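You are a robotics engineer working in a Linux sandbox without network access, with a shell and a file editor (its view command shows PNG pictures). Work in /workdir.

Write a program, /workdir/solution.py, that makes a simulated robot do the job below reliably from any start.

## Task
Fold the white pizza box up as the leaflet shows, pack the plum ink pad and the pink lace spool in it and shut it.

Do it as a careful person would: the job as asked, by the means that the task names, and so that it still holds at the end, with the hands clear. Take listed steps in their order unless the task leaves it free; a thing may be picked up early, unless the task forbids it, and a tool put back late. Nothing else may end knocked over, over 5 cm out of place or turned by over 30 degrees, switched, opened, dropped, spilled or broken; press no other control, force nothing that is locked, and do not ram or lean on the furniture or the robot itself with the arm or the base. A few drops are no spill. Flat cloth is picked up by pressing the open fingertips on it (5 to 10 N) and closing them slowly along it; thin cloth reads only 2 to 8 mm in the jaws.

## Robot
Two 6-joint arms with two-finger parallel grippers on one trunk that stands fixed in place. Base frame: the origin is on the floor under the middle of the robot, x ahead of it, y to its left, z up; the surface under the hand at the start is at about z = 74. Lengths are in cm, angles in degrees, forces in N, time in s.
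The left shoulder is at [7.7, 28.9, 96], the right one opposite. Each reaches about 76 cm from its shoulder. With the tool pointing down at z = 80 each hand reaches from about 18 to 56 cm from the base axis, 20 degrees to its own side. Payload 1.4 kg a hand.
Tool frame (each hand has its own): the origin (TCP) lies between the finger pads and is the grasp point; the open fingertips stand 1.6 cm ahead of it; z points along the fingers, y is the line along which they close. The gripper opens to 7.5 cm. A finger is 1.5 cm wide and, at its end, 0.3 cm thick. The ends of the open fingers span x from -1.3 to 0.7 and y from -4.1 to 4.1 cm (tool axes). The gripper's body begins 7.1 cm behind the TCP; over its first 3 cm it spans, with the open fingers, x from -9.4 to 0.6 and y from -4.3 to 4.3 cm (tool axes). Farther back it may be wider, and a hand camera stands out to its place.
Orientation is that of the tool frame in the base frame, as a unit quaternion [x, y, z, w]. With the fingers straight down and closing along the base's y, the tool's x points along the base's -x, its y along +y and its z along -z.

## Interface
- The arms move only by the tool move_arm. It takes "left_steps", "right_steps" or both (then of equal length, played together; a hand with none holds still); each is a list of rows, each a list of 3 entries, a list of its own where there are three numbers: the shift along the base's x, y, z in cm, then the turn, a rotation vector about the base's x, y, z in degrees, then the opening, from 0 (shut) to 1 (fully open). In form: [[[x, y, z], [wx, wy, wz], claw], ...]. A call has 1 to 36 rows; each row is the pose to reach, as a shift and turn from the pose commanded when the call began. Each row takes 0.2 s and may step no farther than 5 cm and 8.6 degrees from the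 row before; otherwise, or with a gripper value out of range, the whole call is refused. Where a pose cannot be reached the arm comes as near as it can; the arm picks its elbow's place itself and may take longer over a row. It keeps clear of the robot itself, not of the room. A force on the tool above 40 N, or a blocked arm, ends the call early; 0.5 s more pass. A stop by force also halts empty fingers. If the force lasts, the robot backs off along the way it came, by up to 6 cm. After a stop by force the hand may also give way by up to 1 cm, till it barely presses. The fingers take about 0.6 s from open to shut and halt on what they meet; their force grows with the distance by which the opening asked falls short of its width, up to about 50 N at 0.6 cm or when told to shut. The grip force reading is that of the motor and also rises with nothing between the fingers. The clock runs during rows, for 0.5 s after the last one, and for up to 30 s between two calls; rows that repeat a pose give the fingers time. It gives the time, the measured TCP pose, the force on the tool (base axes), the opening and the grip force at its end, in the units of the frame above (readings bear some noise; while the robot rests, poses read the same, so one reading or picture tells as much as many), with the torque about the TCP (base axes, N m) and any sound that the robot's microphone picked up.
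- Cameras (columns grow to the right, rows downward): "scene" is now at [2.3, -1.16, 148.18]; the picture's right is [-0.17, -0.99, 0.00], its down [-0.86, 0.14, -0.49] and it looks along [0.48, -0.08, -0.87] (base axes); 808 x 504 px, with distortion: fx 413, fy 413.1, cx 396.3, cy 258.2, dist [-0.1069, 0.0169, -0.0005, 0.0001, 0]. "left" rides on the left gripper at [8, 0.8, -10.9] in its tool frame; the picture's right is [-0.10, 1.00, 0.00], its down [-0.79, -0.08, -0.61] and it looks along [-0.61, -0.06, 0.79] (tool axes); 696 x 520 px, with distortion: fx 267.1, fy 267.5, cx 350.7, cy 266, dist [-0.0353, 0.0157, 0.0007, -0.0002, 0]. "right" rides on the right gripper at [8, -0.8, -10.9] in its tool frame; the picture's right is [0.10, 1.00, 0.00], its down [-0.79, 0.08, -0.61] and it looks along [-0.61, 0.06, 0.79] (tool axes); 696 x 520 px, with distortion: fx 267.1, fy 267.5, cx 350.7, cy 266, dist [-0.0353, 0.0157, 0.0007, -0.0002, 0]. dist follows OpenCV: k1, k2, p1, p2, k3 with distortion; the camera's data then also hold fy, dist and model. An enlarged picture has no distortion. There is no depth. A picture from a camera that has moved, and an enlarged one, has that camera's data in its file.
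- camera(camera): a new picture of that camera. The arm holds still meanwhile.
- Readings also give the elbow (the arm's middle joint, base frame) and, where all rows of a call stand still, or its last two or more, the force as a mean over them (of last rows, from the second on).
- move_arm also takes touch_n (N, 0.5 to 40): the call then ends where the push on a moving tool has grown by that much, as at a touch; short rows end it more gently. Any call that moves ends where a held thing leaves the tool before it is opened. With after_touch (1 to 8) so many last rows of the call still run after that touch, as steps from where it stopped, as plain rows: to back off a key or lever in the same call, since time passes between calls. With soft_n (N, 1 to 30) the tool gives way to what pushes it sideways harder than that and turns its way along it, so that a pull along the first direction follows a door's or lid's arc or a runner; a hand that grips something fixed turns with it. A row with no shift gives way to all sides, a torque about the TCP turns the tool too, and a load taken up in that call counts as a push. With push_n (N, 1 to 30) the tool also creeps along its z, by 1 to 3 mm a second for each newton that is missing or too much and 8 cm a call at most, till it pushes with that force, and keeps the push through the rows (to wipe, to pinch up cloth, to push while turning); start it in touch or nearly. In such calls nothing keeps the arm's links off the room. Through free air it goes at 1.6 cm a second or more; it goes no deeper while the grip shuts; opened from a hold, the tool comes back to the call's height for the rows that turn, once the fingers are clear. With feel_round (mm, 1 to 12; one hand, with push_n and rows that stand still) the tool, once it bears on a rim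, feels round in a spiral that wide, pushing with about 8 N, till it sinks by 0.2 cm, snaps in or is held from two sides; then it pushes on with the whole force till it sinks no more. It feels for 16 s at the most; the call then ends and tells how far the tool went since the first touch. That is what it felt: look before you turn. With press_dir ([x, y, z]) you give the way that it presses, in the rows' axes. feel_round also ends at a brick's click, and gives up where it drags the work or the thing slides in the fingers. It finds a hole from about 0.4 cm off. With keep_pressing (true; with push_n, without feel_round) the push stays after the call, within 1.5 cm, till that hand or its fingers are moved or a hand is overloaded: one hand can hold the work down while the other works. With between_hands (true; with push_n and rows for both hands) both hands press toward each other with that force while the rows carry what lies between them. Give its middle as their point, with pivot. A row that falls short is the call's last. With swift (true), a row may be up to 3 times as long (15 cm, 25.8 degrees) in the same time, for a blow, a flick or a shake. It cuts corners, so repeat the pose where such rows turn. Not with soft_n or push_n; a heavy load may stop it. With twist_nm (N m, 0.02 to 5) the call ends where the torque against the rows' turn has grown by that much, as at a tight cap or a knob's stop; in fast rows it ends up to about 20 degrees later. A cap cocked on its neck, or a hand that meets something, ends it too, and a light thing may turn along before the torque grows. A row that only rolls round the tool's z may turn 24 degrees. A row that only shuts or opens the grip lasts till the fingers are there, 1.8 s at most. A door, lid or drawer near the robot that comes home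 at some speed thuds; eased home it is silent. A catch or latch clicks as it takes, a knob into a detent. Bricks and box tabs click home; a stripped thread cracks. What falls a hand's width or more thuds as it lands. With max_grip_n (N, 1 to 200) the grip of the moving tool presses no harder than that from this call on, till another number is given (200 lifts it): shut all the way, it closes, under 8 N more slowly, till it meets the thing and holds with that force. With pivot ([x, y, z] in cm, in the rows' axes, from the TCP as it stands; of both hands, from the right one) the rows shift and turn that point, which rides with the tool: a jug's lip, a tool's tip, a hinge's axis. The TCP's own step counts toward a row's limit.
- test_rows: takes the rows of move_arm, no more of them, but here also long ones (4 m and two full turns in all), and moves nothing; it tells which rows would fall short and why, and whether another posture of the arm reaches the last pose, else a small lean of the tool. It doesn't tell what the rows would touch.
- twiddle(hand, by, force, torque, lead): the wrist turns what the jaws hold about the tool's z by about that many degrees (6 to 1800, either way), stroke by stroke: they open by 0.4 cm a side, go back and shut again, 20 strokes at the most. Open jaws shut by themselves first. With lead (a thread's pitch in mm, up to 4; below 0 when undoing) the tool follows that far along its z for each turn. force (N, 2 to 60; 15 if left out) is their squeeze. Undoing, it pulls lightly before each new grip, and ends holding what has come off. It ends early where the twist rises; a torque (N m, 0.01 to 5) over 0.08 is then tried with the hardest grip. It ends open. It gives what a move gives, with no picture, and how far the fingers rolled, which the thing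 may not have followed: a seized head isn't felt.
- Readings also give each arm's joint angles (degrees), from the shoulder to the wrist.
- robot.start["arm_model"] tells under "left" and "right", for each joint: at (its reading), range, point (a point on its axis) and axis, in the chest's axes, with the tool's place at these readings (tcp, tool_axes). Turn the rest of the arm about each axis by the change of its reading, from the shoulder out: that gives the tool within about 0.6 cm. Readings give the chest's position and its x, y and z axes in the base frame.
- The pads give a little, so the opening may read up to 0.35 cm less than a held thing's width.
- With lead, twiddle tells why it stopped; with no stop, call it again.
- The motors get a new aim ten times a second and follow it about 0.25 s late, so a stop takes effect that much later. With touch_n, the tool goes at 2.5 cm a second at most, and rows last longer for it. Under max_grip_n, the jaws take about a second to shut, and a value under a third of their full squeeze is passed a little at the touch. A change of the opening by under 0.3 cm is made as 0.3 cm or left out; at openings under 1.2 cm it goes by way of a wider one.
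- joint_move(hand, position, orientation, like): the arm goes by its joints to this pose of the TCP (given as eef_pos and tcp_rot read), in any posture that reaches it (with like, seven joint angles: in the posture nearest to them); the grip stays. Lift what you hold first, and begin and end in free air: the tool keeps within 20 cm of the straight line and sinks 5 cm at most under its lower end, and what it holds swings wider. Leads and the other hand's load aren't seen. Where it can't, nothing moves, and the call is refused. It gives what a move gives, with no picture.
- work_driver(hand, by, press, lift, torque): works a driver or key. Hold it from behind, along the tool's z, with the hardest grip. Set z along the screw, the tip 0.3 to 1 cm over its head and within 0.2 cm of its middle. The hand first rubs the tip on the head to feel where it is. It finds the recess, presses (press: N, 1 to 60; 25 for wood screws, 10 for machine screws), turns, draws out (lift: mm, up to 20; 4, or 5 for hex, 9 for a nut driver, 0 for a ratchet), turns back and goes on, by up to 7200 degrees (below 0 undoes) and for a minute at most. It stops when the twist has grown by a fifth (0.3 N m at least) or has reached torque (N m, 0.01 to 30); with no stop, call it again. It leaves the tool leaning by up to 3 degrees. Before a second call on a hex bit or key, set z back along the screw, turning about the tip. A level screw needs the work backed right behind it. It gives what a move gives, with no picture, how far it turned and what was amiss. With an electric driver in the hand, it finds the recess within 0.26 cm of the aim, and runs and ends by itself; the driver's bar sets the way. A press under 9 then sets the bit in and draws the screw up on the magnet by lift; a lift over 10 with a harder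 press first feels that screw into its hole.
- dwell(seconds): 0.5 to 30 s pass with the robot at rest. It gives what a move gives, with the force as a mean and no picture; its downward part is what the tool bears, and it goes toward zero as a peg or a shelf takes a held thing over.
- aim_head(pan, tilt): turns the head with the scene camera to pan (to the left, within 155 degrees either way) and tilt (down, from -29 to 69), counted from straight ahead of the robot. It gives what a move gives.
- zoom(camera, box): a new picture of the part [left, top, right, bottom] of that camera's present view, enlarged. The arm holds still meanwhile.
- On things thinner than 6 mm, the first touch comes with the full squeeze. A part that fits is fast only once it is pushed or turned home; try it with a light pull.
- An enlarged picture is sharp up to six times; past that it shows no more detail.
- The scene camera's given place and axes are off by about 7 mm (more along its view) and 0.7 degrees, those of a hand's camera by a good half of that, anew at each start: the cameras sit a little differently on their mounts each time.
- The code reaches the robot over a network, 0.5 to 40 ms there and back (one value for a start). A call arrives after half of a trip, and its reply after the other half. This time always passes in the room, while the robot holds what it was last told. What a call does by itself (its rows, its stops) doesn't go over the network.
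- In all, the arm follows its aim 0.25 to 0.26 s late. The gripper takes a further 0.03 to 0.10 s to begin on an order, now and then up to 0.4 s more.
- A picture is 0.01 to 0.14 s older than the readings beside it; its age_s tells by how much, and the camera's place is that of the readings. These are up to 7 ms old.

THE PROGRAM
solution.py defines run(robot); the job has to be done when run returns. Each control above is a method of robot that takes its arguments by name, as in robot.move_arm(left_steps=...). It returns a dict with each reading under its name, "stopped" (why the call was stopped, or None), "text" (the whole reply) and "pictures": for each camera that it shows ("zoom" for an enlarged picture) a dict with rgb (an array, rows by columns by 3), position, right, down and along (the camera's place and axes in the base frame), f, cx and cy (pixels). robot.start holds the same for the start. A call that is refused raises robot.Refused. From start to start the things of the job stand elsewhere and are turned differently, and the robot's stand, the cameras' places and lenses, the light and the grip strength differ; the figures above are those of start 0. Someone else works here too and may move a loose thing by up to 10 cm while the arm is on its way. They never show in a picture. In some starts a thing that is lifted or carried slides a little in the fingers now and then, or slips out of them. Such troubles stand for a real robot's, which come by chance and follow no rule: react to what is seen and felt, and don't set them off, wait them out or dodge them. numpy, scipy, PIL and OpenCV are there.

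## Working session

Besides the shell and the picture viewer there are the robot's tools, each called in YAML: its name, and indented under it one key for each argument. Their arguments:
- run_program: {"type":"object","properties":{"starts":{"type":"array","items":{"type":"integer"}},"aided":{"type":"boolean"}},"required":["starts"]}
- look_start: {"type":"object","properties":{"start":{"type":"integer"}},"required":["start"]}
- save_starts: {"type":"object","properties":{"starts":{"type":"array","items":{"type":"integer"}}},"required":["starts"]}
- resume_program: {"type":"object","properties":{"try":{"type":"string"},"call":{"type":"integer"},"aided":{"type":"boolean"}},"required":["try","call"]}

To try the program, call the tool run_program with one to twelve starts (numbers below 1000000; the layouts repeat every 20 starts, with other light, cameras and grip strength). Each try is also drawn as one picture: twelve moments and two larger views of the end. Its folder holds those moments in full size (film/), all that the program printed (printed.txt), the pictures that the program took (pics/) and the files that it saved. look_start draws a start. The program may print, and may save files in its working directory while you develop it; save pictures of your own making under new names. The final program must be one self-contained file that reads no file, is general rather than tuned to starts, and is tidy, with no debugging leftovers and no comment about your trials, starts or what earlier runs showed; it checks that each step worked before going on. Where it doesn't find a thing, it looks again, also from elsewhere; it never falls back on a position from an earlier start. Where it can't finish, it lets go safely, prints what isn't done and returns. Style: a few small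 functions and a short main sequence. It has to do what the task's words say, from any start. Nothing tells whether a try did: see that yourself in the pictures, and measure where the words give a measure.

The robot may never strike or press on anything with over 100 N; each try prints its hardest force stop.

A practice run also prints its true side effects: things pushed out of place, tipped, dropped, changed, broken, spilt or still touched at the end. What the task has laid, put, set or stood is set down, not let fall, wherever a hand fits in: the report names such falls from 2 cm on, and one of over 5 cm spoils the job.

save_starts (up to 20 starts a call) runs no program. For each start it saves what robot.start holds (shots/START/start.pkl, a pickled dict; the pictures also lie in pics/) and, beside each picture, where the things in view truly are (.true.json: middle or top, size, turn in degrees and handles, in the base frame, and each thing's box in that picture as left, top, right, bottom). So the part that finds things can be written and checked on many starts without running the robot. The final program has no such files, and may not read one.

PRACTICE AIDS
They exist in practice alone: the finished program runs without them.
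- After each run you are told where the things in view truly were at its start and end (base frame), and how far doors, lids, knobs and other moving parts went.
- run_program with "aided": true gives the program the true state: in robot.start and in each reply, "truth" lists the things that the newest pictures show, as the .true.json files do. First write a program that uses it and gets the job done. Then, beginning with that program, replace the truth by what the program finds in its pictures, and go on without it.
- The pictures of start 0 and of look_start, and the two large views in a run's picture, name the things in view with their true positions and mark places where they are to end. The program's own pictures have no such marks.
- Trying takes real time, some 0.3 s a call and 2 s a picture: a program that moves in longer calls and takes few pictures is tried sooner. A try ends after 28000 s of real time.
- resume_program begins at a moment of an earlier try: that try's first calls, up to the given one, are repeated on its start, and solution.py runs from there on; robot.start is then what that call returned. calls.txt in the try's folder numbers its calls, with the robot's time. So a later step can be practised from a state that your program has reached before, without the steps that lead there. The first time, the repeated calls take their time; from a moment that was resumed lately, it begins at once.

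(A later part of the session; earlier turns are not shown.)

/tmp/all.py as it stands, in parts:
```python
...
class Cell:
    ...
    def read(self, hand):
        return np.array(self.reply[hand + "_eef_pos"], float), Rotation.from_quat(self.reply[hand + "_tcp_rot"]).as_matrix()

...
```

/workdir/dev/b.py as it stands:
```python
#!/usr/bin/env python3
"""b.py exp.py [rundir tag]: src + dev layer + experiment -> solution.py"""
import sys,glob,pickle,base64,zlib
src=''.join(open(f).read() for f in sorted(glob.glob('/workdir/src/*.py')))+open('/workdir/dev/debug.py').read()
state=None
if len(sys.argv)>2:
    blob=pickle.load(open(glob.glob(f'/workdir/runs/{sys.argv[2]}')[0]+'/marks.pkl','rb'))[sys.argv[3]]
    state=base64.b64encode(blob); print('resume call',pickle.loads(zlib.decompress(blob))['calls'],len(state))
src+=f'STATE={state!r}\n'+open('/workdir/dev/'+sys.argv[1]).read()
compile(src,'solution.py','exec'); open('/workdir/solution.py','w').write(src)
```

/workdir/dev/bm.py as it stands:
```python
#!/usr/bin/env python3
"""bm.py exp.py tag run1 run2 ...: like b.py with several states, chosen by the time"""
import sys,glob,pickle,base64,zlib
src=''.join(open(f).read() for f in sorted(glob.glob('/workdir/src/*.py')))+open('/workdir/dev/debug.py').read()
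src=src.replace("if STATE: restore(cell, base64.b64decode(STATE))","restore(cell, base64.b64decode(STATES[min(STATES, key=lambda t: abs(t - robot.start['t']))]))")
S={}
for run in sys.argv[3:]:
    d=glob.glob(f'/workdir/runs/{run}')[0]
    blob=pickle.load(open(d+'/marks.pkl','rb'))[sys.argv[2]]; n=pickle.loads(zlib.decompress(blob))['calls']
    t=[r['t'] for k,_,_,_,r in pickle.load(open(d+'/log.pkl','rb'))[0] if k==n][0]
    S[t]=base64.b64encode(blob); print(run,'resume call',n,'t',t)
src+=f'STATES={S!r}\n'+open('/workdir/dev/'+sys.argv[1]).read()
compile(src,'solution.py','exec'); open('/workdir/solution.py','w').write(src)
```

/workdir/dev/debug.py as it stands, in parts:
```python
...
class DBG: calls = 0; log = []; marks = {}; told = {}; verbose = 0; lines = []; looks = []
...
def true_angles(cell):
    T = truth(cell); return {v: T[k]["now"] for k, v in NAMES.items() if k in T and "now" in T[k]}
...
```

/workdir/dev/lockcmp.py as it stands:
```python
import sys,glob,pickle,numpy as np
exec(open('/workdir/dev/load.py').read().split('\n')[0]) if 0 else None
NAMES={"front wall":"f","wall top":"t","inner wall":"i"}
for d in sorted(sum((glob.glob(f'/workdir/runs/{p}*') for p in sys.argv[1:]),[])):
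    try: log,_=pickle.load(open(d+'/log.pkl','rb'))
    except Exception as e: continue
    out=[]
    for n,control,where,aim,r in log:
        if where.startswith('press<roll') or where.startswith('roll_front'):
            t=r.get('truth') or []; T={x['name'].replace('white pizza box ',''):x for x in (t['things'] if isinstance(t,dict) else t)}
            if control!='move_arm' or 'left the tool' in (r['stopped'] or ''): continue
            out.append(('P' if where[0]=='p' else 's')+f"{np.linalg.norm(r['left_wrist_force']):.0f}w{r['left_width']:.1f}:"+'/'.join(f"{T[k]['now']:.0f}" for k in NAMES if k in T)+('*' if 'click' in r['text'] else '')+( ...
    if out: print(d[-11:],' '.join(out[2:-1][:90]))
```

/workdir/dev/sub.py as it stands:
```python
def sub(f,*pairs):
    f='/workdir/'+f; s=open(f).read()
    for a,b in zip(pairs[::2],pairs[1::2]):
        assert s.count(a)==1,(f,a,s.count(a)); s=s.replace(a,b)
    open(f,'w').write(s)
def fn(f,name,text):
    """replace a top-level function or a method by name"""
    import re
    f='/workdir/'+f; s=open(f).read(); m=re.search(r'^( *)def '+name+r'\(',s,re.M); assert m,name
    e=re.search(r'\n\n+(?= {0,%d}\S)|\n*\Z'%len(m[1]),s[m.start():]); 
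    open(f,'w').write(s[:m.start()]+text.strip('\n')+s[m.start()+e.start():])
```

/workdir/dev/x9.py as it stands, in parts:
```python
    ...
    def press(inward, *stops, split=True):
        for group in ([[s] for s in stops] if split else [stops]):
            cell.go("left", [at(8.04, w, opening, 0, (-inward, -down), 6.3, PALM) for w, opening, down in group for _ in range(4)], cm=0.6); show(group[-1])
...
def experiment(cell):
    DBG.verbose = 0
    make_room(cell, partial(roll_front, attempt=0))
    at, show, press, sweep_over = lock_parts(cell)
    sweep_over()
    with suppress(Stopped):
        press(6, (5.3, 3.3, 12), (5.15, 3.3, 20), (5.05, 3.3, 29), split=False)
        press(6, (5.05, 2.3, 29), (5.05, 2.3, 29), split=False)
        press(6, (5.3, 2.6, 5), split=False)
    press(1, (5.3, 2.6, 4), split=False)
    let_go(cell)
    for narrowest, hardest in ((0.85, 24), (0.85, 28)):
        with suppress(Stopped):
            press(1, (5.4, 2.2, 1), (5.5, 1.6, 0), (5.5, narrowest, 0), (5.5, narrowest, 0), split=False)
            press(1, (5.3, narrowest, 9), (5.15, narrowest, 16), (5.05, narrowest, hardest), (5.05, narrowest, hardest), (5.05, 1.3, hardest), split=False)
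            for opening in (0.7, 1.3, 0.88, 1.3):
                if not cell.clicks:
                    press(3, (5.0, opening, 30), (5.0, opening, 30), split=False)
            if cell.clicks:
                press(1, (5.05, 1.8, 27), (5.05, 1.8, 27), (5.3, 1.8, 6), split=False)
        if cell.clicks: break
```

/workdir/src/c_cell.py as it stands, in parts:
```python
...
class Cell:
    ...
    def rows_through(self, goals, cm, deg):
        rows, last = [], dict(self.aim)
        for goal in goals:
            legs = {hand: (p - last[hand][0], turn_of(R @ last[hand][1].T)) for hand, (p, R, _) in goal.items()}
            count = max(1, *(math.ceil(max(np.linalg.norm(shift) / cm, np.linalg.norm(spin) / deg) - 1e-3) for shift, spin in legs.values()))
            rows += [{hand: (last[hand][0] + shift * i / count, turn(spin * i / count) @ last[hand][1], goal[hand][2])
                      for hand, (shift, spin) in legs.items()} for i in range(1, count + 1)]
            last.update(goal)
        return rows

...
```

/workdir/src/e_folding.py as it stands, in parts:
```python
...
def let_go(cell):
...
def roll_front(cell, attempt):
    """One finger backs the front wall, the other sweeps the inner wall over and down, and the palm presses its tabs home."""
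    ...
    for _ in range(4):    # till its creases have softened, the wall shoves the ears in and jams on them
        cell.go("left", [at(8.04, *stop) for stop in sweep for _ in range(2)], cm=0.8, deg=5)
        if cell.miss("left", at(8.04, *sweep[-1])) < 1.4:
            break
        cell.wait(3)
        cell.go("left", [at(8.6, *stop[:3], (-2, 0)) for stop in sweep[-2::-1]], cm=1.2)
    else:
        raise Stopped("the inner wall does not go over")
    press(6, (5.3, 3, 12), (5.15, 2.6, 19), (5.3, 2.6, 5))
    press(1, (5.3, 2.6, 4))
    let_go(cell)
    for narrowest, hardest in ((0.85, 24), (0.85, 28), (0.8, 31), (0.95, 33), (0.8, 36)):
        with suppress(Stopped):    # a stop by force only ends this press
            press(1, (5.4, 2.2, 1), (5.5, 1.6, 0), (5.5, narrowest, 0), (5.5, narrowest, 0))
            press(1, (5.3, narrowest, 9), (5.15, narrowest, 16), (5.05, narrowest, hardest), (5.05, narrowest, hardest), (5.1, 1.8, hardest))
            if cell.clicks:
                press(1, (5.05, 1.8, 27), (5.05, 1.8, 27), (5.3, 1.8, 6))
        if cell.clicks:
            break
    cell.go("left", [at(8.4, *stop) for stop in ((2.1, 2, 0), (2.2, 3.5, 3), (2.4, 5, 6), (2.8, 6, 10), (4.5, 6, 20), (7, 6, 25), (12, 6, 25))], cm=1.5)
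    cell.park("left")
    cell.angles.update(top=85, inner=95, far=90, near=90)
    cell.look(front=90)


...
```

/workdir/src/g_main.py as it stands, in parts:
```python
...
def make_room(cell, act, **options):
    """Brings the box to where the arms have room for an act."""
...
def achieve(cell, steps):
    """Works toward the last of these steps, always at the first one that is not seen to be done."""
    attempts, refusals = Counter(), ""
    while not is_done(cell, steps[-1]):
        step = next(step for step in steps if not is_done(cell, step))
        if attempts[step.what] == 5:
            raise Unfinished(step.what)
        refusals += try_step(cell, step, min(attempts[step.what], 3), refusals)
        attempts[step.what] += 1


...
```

resume_program:
  try: "098_start50"
  call: 364
  aided: true

```text
start 50: the program ran to its end; ended at 985 s after 33 calls; force stops 0; side effects: none; picture: runs/114_start50/film.png
truly, at the start (base frame, cm): white pizza box middle [28.1, 0.2, 74.1], turned -177.0 degrees; plum ink pad middle [35.9, 26.4, 74.8], turned -66.0 degrees; white pizza box inside top [28.1, 0.0, 74.3], turned -177.0 degrees; pink lace spool middle [32.1, -37.6, 74.9], turned -82.0 degrees; white pizza box front wall middle [27.6, 10.5, 74.1], turned to -0.0 degrees (shut 90.0, open 0.0); white pizza box wall top middle [27.4, 13.2, 74.1], turned to -0.0 degrees (shut 90.0, open 0.0); white pizza box left front ear middle [38.6, 11.2, 74.1], turned to -0.0 degrees (shut 90.0, open 0.0); white pizza box inner wall middle [27.3, 15.9, 74.1], turned to 0.0 degrees (shut 90.0, open 0.0); white pizza box left side middle [39.2, 0.7, 74.1], turned to 0.0 degrees (shut 90.0, open 0.0); white pizza box back wall middle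 [28.7, -10.2, 74.1], turned to -0.0 degrees (shut 90.0, open 0.0); white pizza box lid middle [29.2, -19.9, 74.1], turned to 0.0 degrees (shut 90.0, open 0.0); white pizza box right front ear middle [16.5, 10.1, 74.1], turned to -0.0 degrees (shut 90.0, open 0.0); white pizza box left back ear middle [39.7, -9.5, 74.1], turned to 0.0 degrees (shut 90.0, open 0.0); white pizza box left lid wing middle [39.2, -19.7, 74.1], turned to 0.0 degrees (shut 90.0, open 0.0); white pizza box right side middle [17.1, -0.4, 74.1], turned to 0.0 degrees (shut 90.0, open 0.0); white pizza box right back ear middle [17.6, -10.7, 74.1], turned to 0.0 degrees (shut 90.0, open 0.0)
truly, at the end (base frame, cm): white pizza box middle [36.6, 6.0, 74.2], turned 176.0 degrees; plum ink pad middle [34.8, 44.1, 74.8], turned 90.0 degrees; white pizza box inside top [36.6, 5.8, 74.3], turned 176.0 degrees; pink lace spool middle [32.1, -37.6, 74.9], turned -82.0 degrees; white pizza box right front ear middle [31.5, 13.9, 76.5], turned to 89.6 degrees (shut 90.0, open 0.0); white pizza box front wall middle [37.2, 13.9, 76.6], turned to 89.4 degrees (shut 90.0, open 0.0); white pizza box inner wall middle [37.1, 13.2, 76.6], turned to 89.4 degrees (shut 90.0, open 0.0); white pizza box wall top middle [37.2, 13.6, 79.0], turned to 89.7 degrees (shut 90.0, open 0.0); white pizza box right side middle [28.1, 6.6, 76.6], turned to 91.6 degrees (shut 90.0, open 0.0); white pizza box left front ear middle [42.8, 13.2, 76.5], turned to 89.6 degrees (shut 90.0, open 0.0); white pizza box right back ear middle [30.3, -1.2, 76.5], turned to 89.8 degrees (shut 90.0, open 0.0); white pizza box left side middle [45.2, 5.4, 76.6], turned to 91.6 degrees (shut 90.0, open 0.0); white pizza box left back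 ear middle [42.0, -2.0, 76.5], turned to 89.2 degrees (shut 90.0, open 0.0); white pizza box back wall middle [36.0, -4.3, 74.2], turned to -0.0 degrees (shut 90.0, open 0.0); white pizza box lid middle [35.3, -14.1, 74.1], turned to 0.0 degrees (shut 90.0, open 0.0); white pizza box right lid wing middle [25.3, -13.7, 74.2], turned to 1.2 degrees (shut 90.0, open 0.0)
truly, parts that move: white pizza box front wall turns from 90 (shut) to 0 (open) degrees: -0 at the start, -0 to 90.5 on the way, 89.4 at the end; white pizza box wall top turns from 90 (shut) to 0 (open) degrees: -0 at the start, -0 to 89.7 on the way, 89.7 at the end; white pizza box left front ear turns from 90 (shut) to 0 (open) degrees: -0 at the start, -0 to 90.3 on the way, 89.6 at the end; white pizza box inner wall turns from 90 (shut) to 0 (open) degrees: 0 at the start, 0 to 110.8 on the way, 89.4 at the end; white pizza box left side turns from 90 (shut) to 0 (open) degrees: 0 at the start, 0 to 91.8 on the way, 91.6 at the end; white pizza box back wall turns from 90 (shut) to 0 (open) degrees: -0 at the start, -1 to 0.5 on the way, -0 at the end; white pizza box lid turns from 90 (shut) to 0 (open) degrees: 0 at the start, -0.5 to 0.2 on the way, 0 at the end; white pizza box right front ear turns from 90 (shut) to 0 (open) degrees: -0 at the start, -0 to 90.4 on the way, 89.6 at the end
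sweep w2.95 g6 |13 [ 6. -8. -9.] 90.5/66.4/73.4 tilt 0.0 
(5.05, 3.3, 29) w3.22 g3 |30 [  2.  -8. -22.] 90.1/69.5/74.7 tilt 0.0 
(5.05, 2.3, 29) w2.40 g9 |28 [  2.  -6. -22.] 89.5/71.8/84.2 tilt 0.0 
(5.3, 2.6, 5) w2.57 g6 |8 [ 2. -4.  4.] 89.4/71.8/81.7 tilt 0.0 
(5.3, 2.6, 4) w2.52 g4 |4 [ 1. -0.  4.] 89.5/71.5/82.8 tilt 0.0 
(5.5, 0.85, 0) w0.89 g20 |3 [0. 0. 3.] 90.0/69.2/110.8 tilt 1.0 
(5.05, 1.3, 24) w1.26 g0 |18 [  1.  -2. -18.] 89.9/69.6/106.5 tilt 0.0 
(5.0, 0.7, 30) w0.88 g26 |25 [  1.  -2. -24.] 90.0/69.6/110.5 tilt 1.0 
(5.0, 1.3, 30) w1.24 g0 |27 [  1.  -4. -24.] 89.8/71.3/107.4 tilt 0.0 
(5.0, 0.88, 30) w0.85 g51 |28 [  2.  -2. -19.] 89.9/72.1/108.1 tilt 0.0 
(5.0, 1.3, 30) w1.24 g0 |28 [  2.  -3. -19.] 90.5/89.7/89.4 tilt 0.0 CLICK
(5.3, 1.8, 6) w1.82 g0 |3 [ 2. -0.  7.] 89.4/89.7/89.4 tilt 0.0 CLICK
calls 397 real 139s
```

resume_program:
  try: "098_start52"
  call: 300
  aided: true

```text
start 52: the program ran to its end; ended at 813 s after 35 calls; force stops 0; side effects: none; picture: runs/115_start52/film.png
truly, at the start (base frame, cm): white pizza box middle [43.2, 2.0, 74.1], turned -172.0 degrees; plum ink pad middle [53.0, 27.7, 74.8], turned -77.0 degrees; white pizza box inside top [43.2, 1.9, 74.3], turned -172.0 degrees; pink lace spool middle [51.9, -35.7, 74.9], turned -102.0 degrees; white pizza box right back ear middle [33.7, -9.7, 74.1], turned to 0.0 degrees (shut 90.0, open 0.0); white pizza box right lid wing middle [36.1, -19.6, 74.1], turned to 0.0 degrees (shut 90.0, open 0.0); white pizza box right side middle [32.2, 0.5, 74.1], turned to 0.0 degrees (shut 90.0, open 0.0); white pizza box back wall middle [44.7, -8.2, 74.1], turned to -0.0 degrees (shut 90.0, open 0.0); white pizza box lid middle [46.0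, -17.9, 74.1], turned to 0.0 degrees (shut 90.0, open 0.0); white pizza box lid flap middle [47.4, -27.1, 74.1], turned to 0.0 degrees (shut 90.0, open 0.0); white pizza box right front ear middle [30.8, 10.9, 74.1], turned to -0.0 degrees (shut 90.0, open 0.0); white pizza box left lid wing middle [56.0, -16.8, 74.1], turned to 0.0 degrees (shut 90.0, open 0.0); white pizza box left back ear middle [55.6, -6.6, 74.1], turned to 0.0 degrees (shut 90.0, open 0.0); white pizza box front wall middle [41.7, 12.3, 74.1], turned to -0.0 degrees (shut 90.0, open 0.0); white pizza box left side middle [54.2, 3.6, 74.1], turned to 0.0 degrees (shut 90.0, open 0.0); white pizza box wall top middle [41.4, 15.0, 74.1], turned to -0.0 degrees (shut 90.0, open 0.0)
truly, at the end (base frame, cm): white pizza box middle [41.4, 3.7, 74.2], turned -171.0 degrees; plum ink pad middle [47.5, 44.0, 74.8], turned -91.0 degrees; white pizza box inside top [41.5, 3.5, 74.3], turned -171.0 degrees; pink lace spool middle [51.9, -35.7, 74.9], turned -102.0 degrees; white pizza box right front ear middle [34.7, 10.3, 76.5], turned to 89.6 degrees (shut 90.0, open 0.0); white pizza box front wall middle [40.3, 11.5, 76.6], turned to 89.4 degrees (shut 90.0, open 0.0); white pizza box inner wall middle [40.4, 10.8, 76.6], turned to 91.3 degrees (shut 90.0, open 0.0); white pizza box wall top middle [40.3, 11.2, 79.0], turned to 87.9 degrees (shut 90.0, open 0.0); white pizza box right side middle [32.9, 2.4, 76.6], turned to 91.6 degrees (shut 90.0, open 0.0); white pizza box left front ear middle [45.9, 12.0, 76.5], turned to 89.6 degrees (shut 90.0, open 0.0); white pizza box left side middle [49.9, 4.9, 76.6], turned to 91.6 degrees (shut 90.0, open 0.0); white pizza box right back ear middle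 [36.7, -4.7, 76.5], turned to 89.2 degrees (shut 90.0, open 0.0); white pizza box left back ear middle [48.4, -3.0, 76.5], turned to 89.6 degrees (shut 90.0, open 0.0); white pizza box back wall middle [43.0, -6.6, 74.2], turned to 0.5 degrees (shut 90.0, open 0.0); white pizza box lid middle [44.4, -16.2, 74.2], turned to -0.6 degrees (shut 90.0, open 0.0); white pizza box right lid wing middle [34.5, -18.0, 74.2], turned to 1.3 degrees (shut 90.0, open 0.0)
truly, parts that move: white pizza box right back ear turns from 90 (shut) to 0 (open) degrees: 0 at the start, -75.6 to 152.2 on the way, 89.2 at the end; white pizza box right lid wing turns from 90 (shut) to 0 (open) degrees: 0 at the start, 0 to 4.5 on the way, 1.3 at the end; white pizza box right side turns from 90 (shut) to 0 (open) degrees: 0 at the start, 0 to 159.9 on the way, 91.6 at the end; white pizza box back wall turns from 90 (shut) to 0 (open) degrees: -0 at the start, -1.9 to 13.3 on the way, 0.5 at the end; white pizza box lid turns from 90 (shut) to 0 (open) degrees: 0 at the start, -0.6 to 5.8 on the way, -0.6 at the end; white pizza box lid flap turns from 90 (shut) to 0 (open) degrees: 0 at the start, 0 to 0 on the way, 0 at the end; white pizza box right front ear turns from 90 (shut) to 0 (open) degrees: -0 at the start, -75.6 to 152.5 on the way, 89.6 at the end; white pizza box left lid wing turns from 90 (shut) to 0 (open) degrees: 0 at the start, 0 to 4.9 on the way, 1.3 at the end
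sweep w3.26 g17 |28 [  6.  -8. -26.] 91.1/61.7/54.4 tilt 0.0 
sweep w3.08 g5 |12 [  5.  -8. -11.] 90.4/67.5/74.2 tilt 0.0 
(5.05, 3.3, 29) w3.21 g2 |31 [  1.  -9. -24.] 89.8/70.9/74.8 tilt 0.0 
(5.05, 2.3, 29) w2.47 g14 |29 [  1.  -7. -24.] 89.2/73.1/83.6 tilt 0.0 
(5.3, 2.6, 5) w2.41 g12 |7 [ 0. -5. -0.] 89.1/73.7/83.2 tilt 0.0 
(5.3, 2.6, 4) w2.57 g4 |9 [ 0. -1.  1.] 88.9/72.6/82.4 tilt 0.0 
(5.5, 0.85, 0) w0.85 g46 |5 [-0.  0.  2.] 90.0/69.5/110.6 tilt 0.0 
(5.05, 1.3, 24) w1.24 g0 |23 [  0.  -1. -21.] 89.7/71.4/107.3 tilt 0.0 
(5.0, 0.7, 30) w0.92 g13 |28 [  1.  -2. -25.] 89.6/81.0/99.4 tilt 1.0 CLICK
(5.3, 1.8, 6) w1.82 g0 |3 [ 0.  0. -1.] 89.4/87.9/91.3 tilt 0.0 CLICK
calls 335 real 146s
```

```bash
cd /workdir && python3 - <<'EOF'
s=open('dev/x9.py').read()
old=s[s.index("        press(6, (5.3, 3.3, 12)"):s.index("    press(1, (5.3, 2.6, 4), split=False)\n    let_go")]
new='''        press(6, (5.3, 2.7, 12), (5.15, 2.7, 20), (5.05, 2.7, 29), split=False)
        press(8, (5.05, 3.5, 29), split=False)
        press(8, (5.05, 2.3, 29), (5.05, 2.3, 29), split=False)
        press(6, (5.3, 2.6, 5), split=False)
'''
open('dev/x9.py','w').write(s.replace(old,new))
EOF
python3 dev/bm.py x9.py "raise the front wall" 098_start40 098_start50 098_start52
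```

```text
098_start40 resume call 311 t 750.8
098_start50 resume call 364 t 895.3
098_start52 resume call 300 t 717.4
```

resume_program:
  try: "098_start50"
  call: 364
  aided: true

```text
start 50: the program ran to its end; ended at 980 s after 32 calls; force stops 1, the hardest at 40 N; side effects: kit box roll is still touched; picture: runs/116_start50/film.png
truly, at the start (base frame, cm): white pizza box middle [28.1, 0.2, 74.1], turned -177.0 degrees; plum ink pad middle [35.9, 26.4, 74.8], turned -66.0 degrees; white pizza box inside top [28.1, 0.0, 74.3], turned -177.0 degrees; pink lace spool middle [32.1, -37.6, 74.9], turned -82.0 degrees; white pizza box front wall middle [27.6, 10.5, 74.1], turned to -0.0 degrees (shut 90.0, open 0.0); white pizza box wall top middle [27.4, 13.2, 74.1], turned to -0.0 degrees (shut 90.0, open 0.0); white pizza box left front ear middle [38.6, 11.2, 74.1], turned to -0.0 degrees (shut 90.0, open 0.0); white pizza box inner wall middle [27.3, 15.9, 74.1], turned to 0.0 degrees (shut 90.0, open 0.0); white pizza box left side middle [39.2, 0.7, 74.1], turned to 0.0 degrees (shut 90.0, open 0.0); white pizza box back wall middle [28.7, -10.2, 74.1], turned to -0.0 degrees (shut 90.0, open 0.0); white pizza box lid middle [29.2, -19.9, 74.1], turned to 0.0 degrees (shut 90.0, open 0.0); white pizza box right front ear middle [16.5, 10.1, 74.1], turned to -0.0 degrees (shut 90.0, open 0.0); white pizza box left back ear middle [39.7, -9.5, 74.1], turned to 0.0 degrees (shut 90.0, open 0.0); white pizza box left lid wing middle [39.2, -19.7, 74.1], turned to 0.0 degrees (shut 90.0, open 0.0); white pizza box right side middle [17.1, -0.4, 74.1], turned to 0.0 degrees (shut 90.0, open 0.0); white pizza box right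 back ear middle [17.6, -10.7, 74.1], turned to 0.0 degrees (shut 90.0, open 0.0)
truly, at the end (base frame, cm): white pizza box middle [35.8, 6.5, 74.2], turned 176.0 degrees; plum ink pad middle [34.8, 44.1, 74.8], turned 90.0 degrees; white pizza box inside top [35.8, 6.3, 74.3], turned 176.0 degrees; pink lace spool middle [32.1, -37.6, 74.9], turned -82.0 degrees; white pizza box right front ear middle [30.6, 14.4, 76.5], turned to 89.6 degrees (shut 90.0, open 0.0); white pizza box wall top middle [36.3, 14.1, 79.0], turned to 89.9 degrees (shut 90.0, open 0.0); white pizza box front wall middle [36.3, 14.4, 76.6], turned to 89.4 degrees (shut 90.0, open 0.0); white pizza box inner wall middle [36.3, 13.7, 76.6], turned to 89.3 degrees (shut 90.0, open 0.0); white pizza box right side middle [27.2, 7.0, 76.6], turned to 91.3 degrees (shut 90.0, open 0.0); white pizza box left front ear middle [41.9, 13.7, 76.5], turned to 89.6 degrees (shut 90.0, open 0.0); white pizza box right back ear middle [29.5, -0.7, 76.5], turned to 89.6 degrees (shut 90.0, open 0.0); white pizza box left side middle [44.4, 5.9, 76.6], turned to 91.4 degrees (shut 90.0, open 0.0); white pizza box left back ear middle [41.2, -1.5, 76.5], turned to 89.0 degrees (shut 90.0, open 0.0); white pizza box back wall middle [35.2, -3.8, 74.2], turned to 0.0 degrees (shut 90.0, open 0.0); white pizza box lid middle [34.6, -13.6, 74.2], turned to -0.0 degrees (shut 90.0, open 0.0); white pizza box right lid wing middle [24.5, -13.3, 74.2], turned to 1.2 degrees (shut 90.0, open 0.0)
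truly, parts that move: white pizza box front wall turns from 90 (shut) to 0 (open) degrees: -0 at the start, -0 to 90.7 on the way, 89.4 at the end; white pizza box wall top turns from 90 (shut) to 0 (open) degrees: -0 at the start, -0 to 96.9 on the way, 89.9 at the end; white pizza box left front ear turns from 90 (shut) to 0 (open) degrees: -0 at the start, -0 to 93.1 on the way, 89.6 at the end; white pizza box inner wall turns from 90 (shut) to 0 (open) degrees: 0 at the start, 0 to 109.6 on the way, 89.3 at the end; white pizza box left side turns from 90 (shut) to 0 (open) degrees: 0 at the start, 0 to 91.6 on the way, 91.4 at the end; white pizza box back wall turns from 90 (shut) to 0 (open) degrees: -0 at the start, -0.9 to 0.5 on the way, 0 at the end; white pizza box lid turns from 90 (shut) to 0 (open) degrees: 0 at the start, -0.2 to 0 on the way, -0 at the end; white pizza box right front ear turns from 90 (shut) to 0 (open) degrees: -0 at the start, -0 to 93.1 on the way, 89.6 at the end
sweep w2.94 g6 |15 [ 6. -8. -8.] 90.5/77.9/61.6 tilt 0.0 
(5.05, 2.7, 29) w2.58 g4 |25 [  2.  -7. -20.] 90.5/96.9/54.9 tilt 0.0 
(5.05, 3.5, 29) w3.37 g0 |26 [  2. -12. -19.] 90.7/96.8/45.3 tilt 0.0 
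(5.05, 2.3, 29) w2.16 g9 |24 [  3.  -7. -20.] 89.4/96.7/61.2 tilt 0.0 
(5.3, 2.6, 5) w2.62 g4 |5 [ 3. -3.  7.] 90.5/96.0/54.9 tilt 0.0 
(5.3, 2.6, 4) w2.59 g2 |2 [2. 0. 5.] 89.5/95.7/55.6 tilt 0.0 
(5.5, 0.85, 0) w0.96 g18 |3 [ 0.  1. -0.] 89.8/69.7/108.1 tilt 0.0 
(5.05, 1.3, 24) w1.24 g0 |19 [  3.  -1. -18.] 89.8/69.8/108.3 tilt 0.0 
(5.0, 0.7, 30) w0.88 g27 |24 [  3.  -2. -24.] 90.0/70.5/109.6 tilt 1.0 
#396 press STOP stopped in row 2 (left hand): the force on the tool passed its limit at 40 N (the readings are from after the []
Stopped: stopped in row 2 (left hand): the force on the tool passed i
calls 396 real 121s
```

resume_program:
  try: "098_start40"
  call: 311
  aided: true

```text
start 40: the program ran to its end; ended at 852 s after 35 calls; force stops 0; side effects: none; picture: runs/117_start40/film.png
truly, at the start (base frame, cm): white pizza box middle [41.7, 3.4, 74.1], turned -176.0 degrees; plum ink pad middle [51.4, 29.0, 74.8], turned -57.0 degrees; white pizza box inside top [41.7, 3.2, 74.3], turned -176.0 degrees; pink lace spool middle [51.1, -40.3, 74.9], turned -86.0 degrees; white pizza box right lid wing middle [33.2, -17.7, 74.1], turned to 0.0 degrees (shut 90.0, open 0.0); white pizza box lid middle [43.2, -16.7, 74.1], turned to 0.0 degrees (shut 90.0, open 0.0); white pizza box right back ear middle [31.4, -7.7, 74.1], turned to 0.0 degrees (shut 90.0, open 0.0); white pizza box lid flap middle [43.9, -26.0, 74.1], turned to 0.0 degrees (shut 90.0, open 0.0); white pizza box back wall middle [42.5, -6.9, 74.1], turned to -0.0 degrees (shut 90.0, open 0.0); white pizza box left lid wing middle [53.2, -16.2, 74.1], turned to 0.0 degrees (shut 90.0, open 0.0); white pizza box right side middle [30.6, 2.6, 74.1], turned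 to 0.0 degrees (shut 90.0, open 0.0); white pizza box left back ear middle [53.5, -6.0, 74.1], turned to 0.0 degrees (shut 90.0, open 0.0); white pizza box left side middle [52.7, 4.2, 74.1], turned to 0.0 degrees (shut 90.0, open 0.0); white pizza box right front ear middle [29.9, 13.0, 74.1], turned to -0.0 degrees (shut 90.0, open 0.0); white pizza box front wall middle [40.9, 13.7, 74.1], turned to -0.0 degrees (shut 90.0, open 0.0); white pizza box inner wall middle [40.5, 19.1, 74.1], turned to 0.0 degrees (shut 90.0, open 0.0)
truly, at the end (base frame, cm): white pizza box middle [40.1, 5.5, 74.2], turned -172.0 degrees; plum ink pad middle [49.4, 42.5, 74.8], turned -90.0 degrees; white pizza box inside top [40.1, 5.3, 74.3], turned -172.0 degrees; pink lace spool middle [51.1, -40.3, 74.9], turned -86.0 degrees; white pizza box right front ear middle [33.4, 12.2, 76.5], turned to 89.6 degrees (shut 90.0, open 0.0); white pizza box inner wall middle [39.1, 12.7, 76.6], turned to 89.9 degrees (shut 90.0, open 0.0); white pizza box front wall middle [39.0, 13.4, 76.6], turned to 89.4 degrees (shut 90.0, open 0.0); white pizza box wall top middle [39.0, 13.0, 79.0], turned to 89.3 degrees (shut 90.0, open 0.0); white pizza box right side middle [31.6, 4.3, 76.6], turned to 91.5 degrees (shut 90.0, open 0.0); white pizza box left front ear middle [44.6, 13.8, 76.5], turned to 89.6 degrees (shut 90.0, open 0.0); white pizza box right back ear middle [35.3, -2.9, 76.5], turned to 89.1 degrees (shut 90.0, open 0.0); white pizza box left side middle [48.6, 6.7, 76.6], turned to 91.5 degrees (shut 90.0, open 0.0); white pizza box left back ear middle [47.0, -1.2, 76.5], turned to 89.6 degrees (shut 90.0, open 0.0); white pizza box back wall middle [41.6, -4.7, 74.2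], turned to -0.0 degrees (shut 90.0, open 0.0); white pizza box lid middle [42.9, -14.4, 74.1], turned to 0.0 degrees (shut 90.0, open 0.0); white pizza box right lid wing middle [33.1, -16.1, 74.2], turned to 1.3 degrees (shut 90.0, open 0.0)
truly, parts that move: white pizza box right lid wing turns from 90 (shut) to 0 (open) degrees: 0 at the start, 0 to 1.3 on the way, 1.3 at the end; white pizza box lid turns from 90 (shut) to 0 (open) degrees: 0 at the start, 0 to 0 on the way, 0 at the end; white pizza box right back ear turns from 90 (shut) to 0 (open) degrees: 0 at the start, 0 to 89.4 on the way, 89.1 at the end; white pizza box lid flap turns from 90 (shut) to 0 (open) degrees: 0 at the start, 0 to 0 on the way, 0 at the end; white pizza box back wall turns from 90 (shut) to 0 (open) degrees: -0 at the start, -0 to 1 on the way, -0 at the end; white pizza box left lid wing turns from 90 (shut) to 0 (open) degrees: 0 at the start, 0 to 1.3 on the way, 1.3 at the end; white pizza box right side turns from 90 (shut) to 0 (open) degrees: 0 at the start, 0 to 92 on the way, 91.5 at the end; white pizza box left back ear turns from 90 (shut) to 0 (open) degrees: 0 at the start, 0 to 89.8 on the way, 89.6 at the end
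sweep w3.11 g9 |28 [  6.  -9. -26.] 91.1/57.1/62.7 tilt 0.0 
sweep w3.05 g5 |12 [ 5. -9. -8.] 90.4/66.8/76.7 tilt 0.0 
(5.05, 2.7, 29) w2.63 g4 |30 [  1.  -8. -25.] 89.7/71.2/81.3 tilt 0.0 
(5.05, 3.5, 29) w3.39 g0 |34 [ -0. -13. -26.] 89.7/72.1/71.4 tilt 0.0 
(5.05, 2.3, 29) w2.30 g7 |31 [  1.  -9. -22.] 90.5/89.7/67.3 tilt 0.0 
(5.3, 2.6, 5) w2.66 g2 |7 [ 1. -5.  3.] 90.6/89.3/62.8 tilt 0.0 
(5.3, 2.6, 4) w2.66 g2 |5 [ 1. -1.  3.] 90.5/88.1/63.9 tilt 0.0 
(5.5, 0.85, 0) w0.95 g19 |4 [1. 1. 2.] 89.8/69.6/108.6 tilt 1.0 
(5.05, 1.3, 24) w1.29 g0 |20 [  0.  -1. -20.] 90.5/88.3/90.9 tilt 0.0 CLICK
(5.3, 1.8, 6) w1.79 g0 |2 [ 0. -0. -1.] 89.4/89.3/89.9 tilt 0.0 CLICK
calls 346 real 141s
```

```bash
cd /workdir && python3 - <<'EOF'
exec(open('/workdir/dev/sub.py').read())
sub('src/e_folding.py', '''    press(6, (5.3, 3, 12), (5.15, 2.6, 19), (5.3, 2.6, 5))
    press(1, (5.3, 2.6, 4))
    let_go(cell)
    for narrowest, hardest in ((0.85, 24), (0.85, 28), (0.8, 31), (0.95, 33), (0.8, 36)):
        with suppress(Stopped):    # a stop by force only ends this press
            press(1, (5.4, 2.2, 1), (5.5, 1.6, 0), (5.5, narrowest, 0), (5.5, narrowest, 0))
            press(1, (5.3, narrowest, 9), (5.15, narrowest, 16), (5.05, narrowest, hardest), (5.05, narrowest, hardest), (5.1, 1.8, hardest))
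            if cell.clicks:
''', '''    with suppress(Stopped):    # a stop by force only ends a press; working the jaws under it lets the creases give
        press(6, (5.3, 2.7, 12), (5.15, 2.7, 20), (5.05, 2.7, 27), (5.05, 3.5, 27), (5.05, 2.3, 27), (5.05, 2.3, 27), (5.3, 2.6, 5))
    press(1, (5.3, 2.6, 4))
    let_go(cell)
    for narrowest, hardest in ((0.85, 24), (0.85, 27), (0.8, 30), (0.95, 33)):
        with suppress(Stopped):
            press(1, (5.4, 2.2, 1), (5.5, 1.6, 0), (5.5, narrowest, 0), (5.5, narrowest, 0))
            press(1, (5.3, narrowest, 9), (5.15, narrowest, 16), (5.05, narrowest, hardest), (5.05, narrowest, hardest), (5.05, 1.3, hardest))
            for opening in (0.7, 1.3, 0.88, 1.3):
                if not cell.clicks:
                    press(3, (5, opening, hardest + 2), (5, opening, hardest + 2))
            if cell.clicks:
''')
sub('src/g_main.py', 'attempts[step.what] == 5', 'attempts[step.what] == 7')
EOF
cat > dev/x9.py <<'EOF'
def experiment(cell):
    DBG.verbose = 0
    make_room(cell, partial(roll_front, attempt=0))
    roll_front(cell, 0); print(cell.clicks, true_angles(cell))
EOF
python3 dev/bm.py x9.py "raise the front wall" 098_start40 098_start50 098_start52; cp -r src bak/src_118
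```

```text
098_start40 resume call 311 t 750.8
098_start50 resume call 364 t 895.3
098_start52 resume call 300 t 717.4
```

resume_program:
  try: "098_start52"
  call: 300
  aided: true

```text
start 52: the program crashed; ended at 789 s after 23 calls; force stops 0; side effects: kit box is still touched; kit box front is still touched; kit box inner is still touched; kit box roll is still touched; picture: runs/118_start52/film.png
truly, at the start (base frame, cm): white pizza box middle [43.2, 2.0, 74.1], turned -172.0 degrees; plum ink pad middle [53.0, 27.7, 74.8], turned -77.0 degrees; white pizza box inside top [43.2, 1.9, 74.3], turned -172.0 degrees; pink lace spool middle [51.9, -35.7, 74.9], turned -102.0 degrees; white pizza box right back ear middle [33.7, -9.7, 74.1], turned to 0.0 degrees (shut 90.0, open 0.0); white pizza box right lid wing middle [36.1, -19.6, 74.1], turned to 0.0 degrees (shut 90.0, open 0.0); white pizza box right side middle [32.2, 0.5, 74.1], turned to 0.0 degrees (shut 90.0, open 0.0); white pizza box back wall middle [44.7, -8.2, 74.1], turned to -0.0 degrees (shut 90.0, open 0.0); white pizza box lid middle [46.0, -17.9, 74.1], turned to 0.0 degrees (shut 90.0, open 0.0); white pizza box lid flap middle [47.4, -27.1, 74.1], turned to 0.0 degrees (shut 90.0, open 0.0); white pizza box right front ear middle [30.8, 10.9, 74.1], turned to -0.0 degrees (shut 90.0, open 0.0); white pizza box left lid wing middle [56.0, -16.8, 74.1], turned to 0.0 degrees (shut 90.0, open 0.0); white pizza box left back ear middle [55.6, -6.6, 74.1], turned to 0.0 degrees (shut 90.0, open 0.0); white pizza box front wall middle [41.7, 12.3, 74.1], turned to -0.0 degrees (shut 90.0, open 0.0); white pizza box left side middle [54.2, 3.6, 74.1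], turned to 0.0 degrees (shut 90.0, open 0.0); white pizza box wall top middle [41.4, 15.0, 74.1], turned to -0.0 degrees (shut 90.0, open 0.0)
truly, at the end (base frame, cm): white pizza box middle [41.1, 4.6, 74.1], turned -171.0 degrees; plum ink pad middle [47.5, 44.0, 74.8], turned -91.0 degrees; white pizza box inside top [41.1, 4.4, 74.3], turned -171.0 degrees; white pizza box right front ear middle [34.3, 11.2, 76.5], turned to 89.7 degrees (shut 90.0, open 0.0); white pizza box inner wall middle [40.1, 10.8, 77.0], turned to 82.5 degrees (shut 90.0, open 0.0); white pizza box front wall middle [39.9, 12.4, 76.6], turned to 89.2 degrees (shut 90.0, open 0.0); white pizza box wall top middle [39.9, 12.1, 79.1], turned to 73.1 degrees (shut 90.0, open 0.0); white pizza box right back ear middle [36.5, -3.8, 76.5], turned to 89.4 degrees (shut 90.0, open 0.0); white pizza box back wall middle [42.7, -5.6, 74.1], turned to 0.0 degrees (shut 90.0, open 0.0); white pizza box left back ear middle [48.1, -2.0, 76.5], turned to 89.8 degrees (shut 90.0, open 0.0); white pizza box right side middle [32.6, 3.3, 76.6], turned to 91.7 degrees (shut 90.0, open 0.0); white pizza box left side middle [49.6, 5.9, 76.6], turned to 91.7 degrees (shut 90.0, open 0.0); white pizza box left front ear middle [45.5, 13.0, 76.5], turned to 89.8 degrees (shut 90.0, open 0.0); white pizza box lid middle [44.2, -15.3, 74.2], turned to -0.0 degrees (shut 90.0, open 0.0); white pizza box right lid wing middle [34.3, -17.1, 74.2], turned to 1.3 degrees (shut 90.0, open 0.0); white pizza box left lid wing middle [54.1, -14.1, 74.2], turned to 1.3 degrees (shut 90.0, open 0.0)
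truly, parts that move: white pizza box right back ear turns from 90 (shut) to 0 (open) degrees: 0 at the start, 0 to 89.5 on the way, 89.4 at the end; white pizza box right lid wing turns from 90 (shut) to 0 (open) degrees: 0 at the start, 0 to 1.3 on the way, 1.3 at the end; white pizza box right side turns from 90 (shut) to 0 (open) degrees: 0 at the start, 0 to 91.8 on the way, 91.7 at the end; white pizza box back wall turns from 90 (shut) to 0 (open) degrees: -0 at the start, -0.5 to -0 on the way, 0 at the end; white pizza box lid turns from 90 (shut) to 0 (open) degrees: 0 at the start, 0 to 0.2 on the way, -0 at the end; white pizza box lid flap turns from 90 (shut) to 0 (open) degrees: 0 at the start, 0 to 0 on the way, 0 at the end; white pizza box right front ear turns from 90 (shut) to 0 (open) degrees: -0 at the start, -0 to 106.4 on the way, 89.7 at the end; white pizza box left lid wing turns from 90 (shut) to 0 (open) degrees: 0 at the start, 0 to 1.3 on the way, 1.3 at the end
calls 323 real 105s
Traceback (most recent call last):
  File "solution.py", line 1774, in run
    try: experiment(cell)
         ~~~~~~~~~~^^^^^^
  File "solution.py", line 1781, in experiment
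    roll_front(cell, 0); print(cell.clicks, true_angles(cell))
    ~~~~~~~~~~^^^^^^^^^
  File "solution.py", line 1136, in roll_front
    press(6, (5.3, 2.7, 12), (5.15, 2.7, 20), (5.05, 2.7, 27), (5.05, 3.5, 27), (5.05, 2.3, 27), (5.05, 2.3, 27), (5.3, 2.6, 5))
    ~~~~~^^^^^^^^^^^^^^^^^^^^^^^^^^^^^^^^^^^^^^^^^^^^^^^^^^^^^^^^^^^^^^^^^^^^^^^^^^^^^^^^^^^^^^^^^^^^^^^^^^^^^^^^^^^^^^^^^^^^^^^
  File "solution.py", line 1120, in press
    cell.go("left", [at(8.04, w, opening, 0, (-inward, -down), 6.3, PALM) for w, opening, down in stops for _ in range(4)], cm=0.6)
    ~~~~~~~^^^^^^^^^^^^^^^^^^^^^^^^^^^^^^^^^^^^^^^^^^^^^^^^^^^^^^^^^^^^^^^^^^^^^^^^^^^^^^^^^^^^^^^^^^^^^^^^^^^^^^^^^^^^^^^^^^^^^^^^
  File "solution.py", line 685, in go
    self.move({hand: ways}, **options)
    ~~~~~~~~~^^^^^^^^^^^^^^^^^^^^^^^^^
  File "solution.py", line 648, in move
    goals = self.play(rows[:36], options) + rows[36:]
            ~~~~~~~~~^^^^^^^^^^^^^^^^^^^^
  File "solution.py", line 1719, in play
    left = _play(self, rows, options)
  File "solution.py", line 665, in play
    steps = {hand + "_steps": [[(row[hand][0] - self.aim[hand][0]).tolist(), turn_of(row[hand][1] @ self.aim[hand][1].T).tolist(),
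                                 ~~~^^^^^^
KeyError: 'right'
```

```bash
cd /workdir && tail -12 runs/118_start52/trace.txt; tail -5 runs/118_start52/calls.txt; grep -c "left the tool" runs/098_start*/trace.txt; grep "left the tool" runs/098_start*/trace.txt | awk '{print $2}' | sort | uniq -c
```

```text
#314 hold_down<roll_front R[-1.68 -4.22 1.86]|18 w0.0 [41.4 4.7 9. 0. ] F[ 0.1 4. -16.4]
#315 roll_front L[-5.6 20.44 4.8 ]|2 w4.0 [41.4 4.7 9. 0. ]
#316 roll_front L[-5.36 9.47 6.5 ]|5 w4.7 [41.4 4.7 9. 0. ] front=90 top=11 inner=14
#317 roll_front L[-4.85 6.19 5.32]|29 w3.3 [41.4 4.7 9. 0. ] ffe=106 nfe=106 top=61 inner=55
#319 roll_front L[-5.29 9.04 6.07]|3 w4.8 [41.4 4.7 9. 0. ] ffe=90 nfe=90 front=80 top=37 inner=38
#320 roll_front L[-4.88 6.82 4.94]|3 w3.3 [41.2 4.7 9. 0. ] front=87 top=67 inner=65
#320 roll_front STOP stopped in row 19 (left hand): the held thing left the tool; the commanded pose is now the measured one []
#321 roll_front L[-4.67 6.33 3.88]|14 w3.0 R[-1.68 -4.24 1.75]|20 w0.0 [41.2 4.6 9. 0. ] front=90 inner=77
#322 press<roll_front L[-5.07 6.99 3.67]|2 w2.6 [41.1 4.6 9. 0. ] front=87 top=69 inner=85
#322 press<roll_front STOP stopped in row 6 (left hand): the held thing left the tool; the commanded pose is now the measured one []
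#323 press<roll_front L[-4.99 6.82 3.54]|13 w2.5 R[-1.61 -4.06 1.77]|20 w0.0 [41.1 4.6 9. 0. ] front=89 top=73 inner=82
calls 323 real 105s319 772.0 s move_arm
320 776.6 s move_arm
321 779.3 s move_arm
322 781.3 s move_arm
323 789.1 s move_arm
runs/098_start40/trace.txt:13
runs/098_start41/trace.txt:6
runs/098_start42/trace.txt:2
runs/098_start50/trace.txt:7
runs/098_start52/trace.txt:3
runs/098_start66/trace.txt:3
      1 bring<pack<stow
     20 press<roll_front
     13 roll_front
```

```bash
cd /workdir && python3 - <<'EOF'
exec(open('/workdir/dev/sub.py').read())
sub('src/c_cell.py', '''        rows, last = [], dict(self.aim)
        for goal in goals:
            legs''', '''        rows, last, goal = [], dict(self.aim), {}
        for change in goals:
            goal = {**goal, **change}
            legs''')
sub('src/e_folding.py', '''        press(6, (5.3, 2.7, 12), (5.15, 2.7, 20), (5.05, 2.7, 27), (5.05, 3.5, 27), (5.05, 2.3, 27), (5.05, 2.3, 27), (5.3, 2.6, 5))
''', '''        press(6, (5.3, 2.7, 12), (5.15, 2.7, 20), (5.05, 2.7, 27))
        press(8, (5.05, 3.5, 27), (5.05, 3.5, 27), (5.05, 2.3, 27), (5.05, 2.3, 27), (5.3, 2.6, 5))
''')
EOF
cat >> dev/x9.py <<'EOF'
EOF
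python3 dev/bm.py x9.py "raise the front wall" 098_start40 098_start50 098_start52; rm -r bak/src_118; cp -r src bak/src_119
```

```text
098_start40 resume call 311 t 750.8
098_start50 resume call 364 t 895.3
098_start52 resume call 300 t 717.4
```

resume_program:
  try: "098_start52"
  call: 300
  aided: true

```text
start 52: the program ran to its end; ended at 879 s after 56 calls; force stops 0; side effects: none; picture: runs/119_start52/film.png
truly, at the start (base frame, cm): white pizza box middle [43.2, 2.0, 74.1], turned -172.0 degrees; plum ink pad middle [53.0, 27.7, 74.8], turned -77.0 degrees; white pizza box inside top [43.2, 1.9, 74.3], turned -172.0 degrees; pink lace spool middle [51.9, -35.7, 74.9], turned -102.0 degrees; white pizza box right back ear middle [33.7, -9.7, 74.1], turned to 0.0 degrees (shut 90.0, open 0.0); white pizza box right lid wing middle [36.1, -19.6, 74.1], turned to 0.0 degrees (shut 90.0, open 0.0); white pizza box right side middle [32.2, 0.5, 74.1], turned to 0.0 degrees (shut 90.0, open 0.0); white pizza box back wall middle [44.7, -8.2, 74.1], turned to -0.0 degrees (shut 90.0, open 0.0); white pizza box lid middle [46.0, -17.9, 74.1], turned to 0.0 degrees (shut 90.0, open 0.0); white pizza box lid flap middle [47.4, -27.1, 74.1], turned to 0.0 degrees (shut 90.0, open 0.0); white pizza box right front ear middle [30.8, 10.9, 74.1], turned to -0.0 degrees (shut 90.0, open 0.0); white pizza box left lid wing middle [56.0, -16.8, 74.1], turned to 0.0 degrees (shut 90.0, open 0.0); white pizza box left back ear middle [55.6, -6.6, 74.1], turned to 0.0 degrees (shut 90.0, open 0.0); white pizza box front wall middle [41.7, 12.3, 74.1], turned to -0.0 degrees (shut 90.0, open 0.0); white pizza box left side middle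 [54.2, 3.6, 74.1], turned to 0.0 degrees (shut 90.0, open 0.0); white pizza box wall top middle [41.4, 15.0, 74.1], turned to -0.0 degrees (shut 90.0, open 0.0)
truly, at the end (base frame, cm): white pizza box middle [40.9, 3.4, 74.2], turned -171.0 degrees; plum ink pad middle [47.5, 44.0, 74.8], turned -91.0 degrees; white pizza box inside top [40.9, 3.2, 74.3], turned -171.0 degrees; pink lace spool middle [51.9, -35.7, 74.9], turned -102.0 degrees; white pizza box lid flap middle [45.6, -25.7, 74.2], turned to 0.0 degrees (shut 90.0, open 0.0); white pizza box right lid wing middle [34.3, -18.4, 74.2], turned to 1.2 degrees (shut 90.0, open 0.0); white pizza box lid middle [44.1, -16.5, 74.2], turned to -0.1 degrees (shut 90.0, open 0.0); white pizza box wall top middle [39.6, 10.9, 79.1], turned to 69.9 degrees (shut 90.0, open 0.0); white pizza box front wall middle [39.6, 11.2, 76.6], turned to 89.7 degrees (shut 90.0, open 0.0); white pizza box right front ear middle [34.0, 9.9, 76.5], turned to 89.6 degrees (shut 90.0, open 0.0); white pizza box inner wall middle [39.7, 10.4, 76.8], turned to 107.7 degrees (shut 90.0, open 0.0); white pizza box right back ear middle [36.3, -5.1, 76.5], turned to 89.0 degrees (shut 90.0, open 0.0); white pizza box left lid wing middle [54.1, -15.2, 74.2], turned to 1.3 degrees (shut 90.0, open 0.0); pink t-shirt middle [66.5, 50.7, 76.2], its own corners (two of the hem, then the upper outer ends) [[68.8, 45.6, 74.3], [65.9, 51.1, 74.2], [72.7, 53.9, 74.1], [55.0, 46.3, 74.1]], the middle of its top edge [63.0, 55.2, 74.2], 22% lying open; white pizza box back wall middle [42.5, -6.8, 74.2], turned to 0.1 degrees (shut 90.0, open 0.0)
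truly, parts that move: white pizza box right back ear turns from 90 (shut) to 0 (open) degrees: 0 at the start, 0 to 89.5 on the way, 89 at the end; white pizza box right lid wing turns from 90 (shut) to 0 (open) degrees: 0 at the start, 0 to 1.3 on the way, 1.2 at the end; white pizza box right side turns from 90 (shut) to 0 (open) degrees: 0 at the start, 0 to 91.7 on the way, 91.3 at the end; white pizza box back wall turns from 90 (shut) to 0 (open) degrees: -0 at the start, -1 to 1 on the way, 0.1 at the end; white pizza box lid turns from 90 (shut) to 0 (open) degrees: 0 at the start, -0.3 to 0.2 on the way, -0.1 at the end; white pizza box lid flap turns from 90 (shut) to 0 (open) degrees: 0 at the start, 0 to 0 on the way, 0 at the end; white pizza box right front ear turns from 90 (shut) to 0 (open) degrees: -0 at the start, -0 to 106.5 on the way, 89.6 at the end; white pizza box left lid wing turns from 90 (shut) to 0 (open) degrees: 0 at the start, 0 to 1.3 on the way, 1.3 at the end
0 {'far front ear': 89.6, 'near front ear': 89.6, 'near back ear': 89.0, 'front': 89.7, 'top': 69.9, 'inner': 107.7, 'back': 0.1, 'lid': -0.1, 'flap': 0.0, 'far wing': 1.3, 'near wing': 1.2}
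calls 356 real 234s
```

```bash
cd /workdir && python3 dev/lockcmp.py 119
```

```text
119_start52 s30w3.2:91/64/51 s6w4.6:80/40/30 s9w3.1:91/87/57 P26w2.6:90/97/56 P12w2.4:91/97/59 P5w2.5:90/97/57 P5w1.2:89/71/104 P25w1.4:90/70/105 P27w1.1:90/70/106 P28w1.4:90/71/105 P25w1.1:90/70/105 P26w1.4:90/70/106 P6w1.0:90/70/108 P27w1.3:90/70/108 P28w1.0:90/70/108 P29w1.3:90/70/108 P29w1.0:90/70/108 P28w1.3:90/70/108 P4w1.0:90/70/108 P28w1.3:90/69/109 P30w0.9:90/70/108 P30w1.2:90/69/109 P30w1.0:90/70/108 P29w1.3:90/69/109 P4w1.0:90/70/108 P29w1.3:90/70/108 P30w1.0:90/70/108 P31w1.3:90/70/108 P29w1.0:90/70/108 P31w1.3:90/70/108
```

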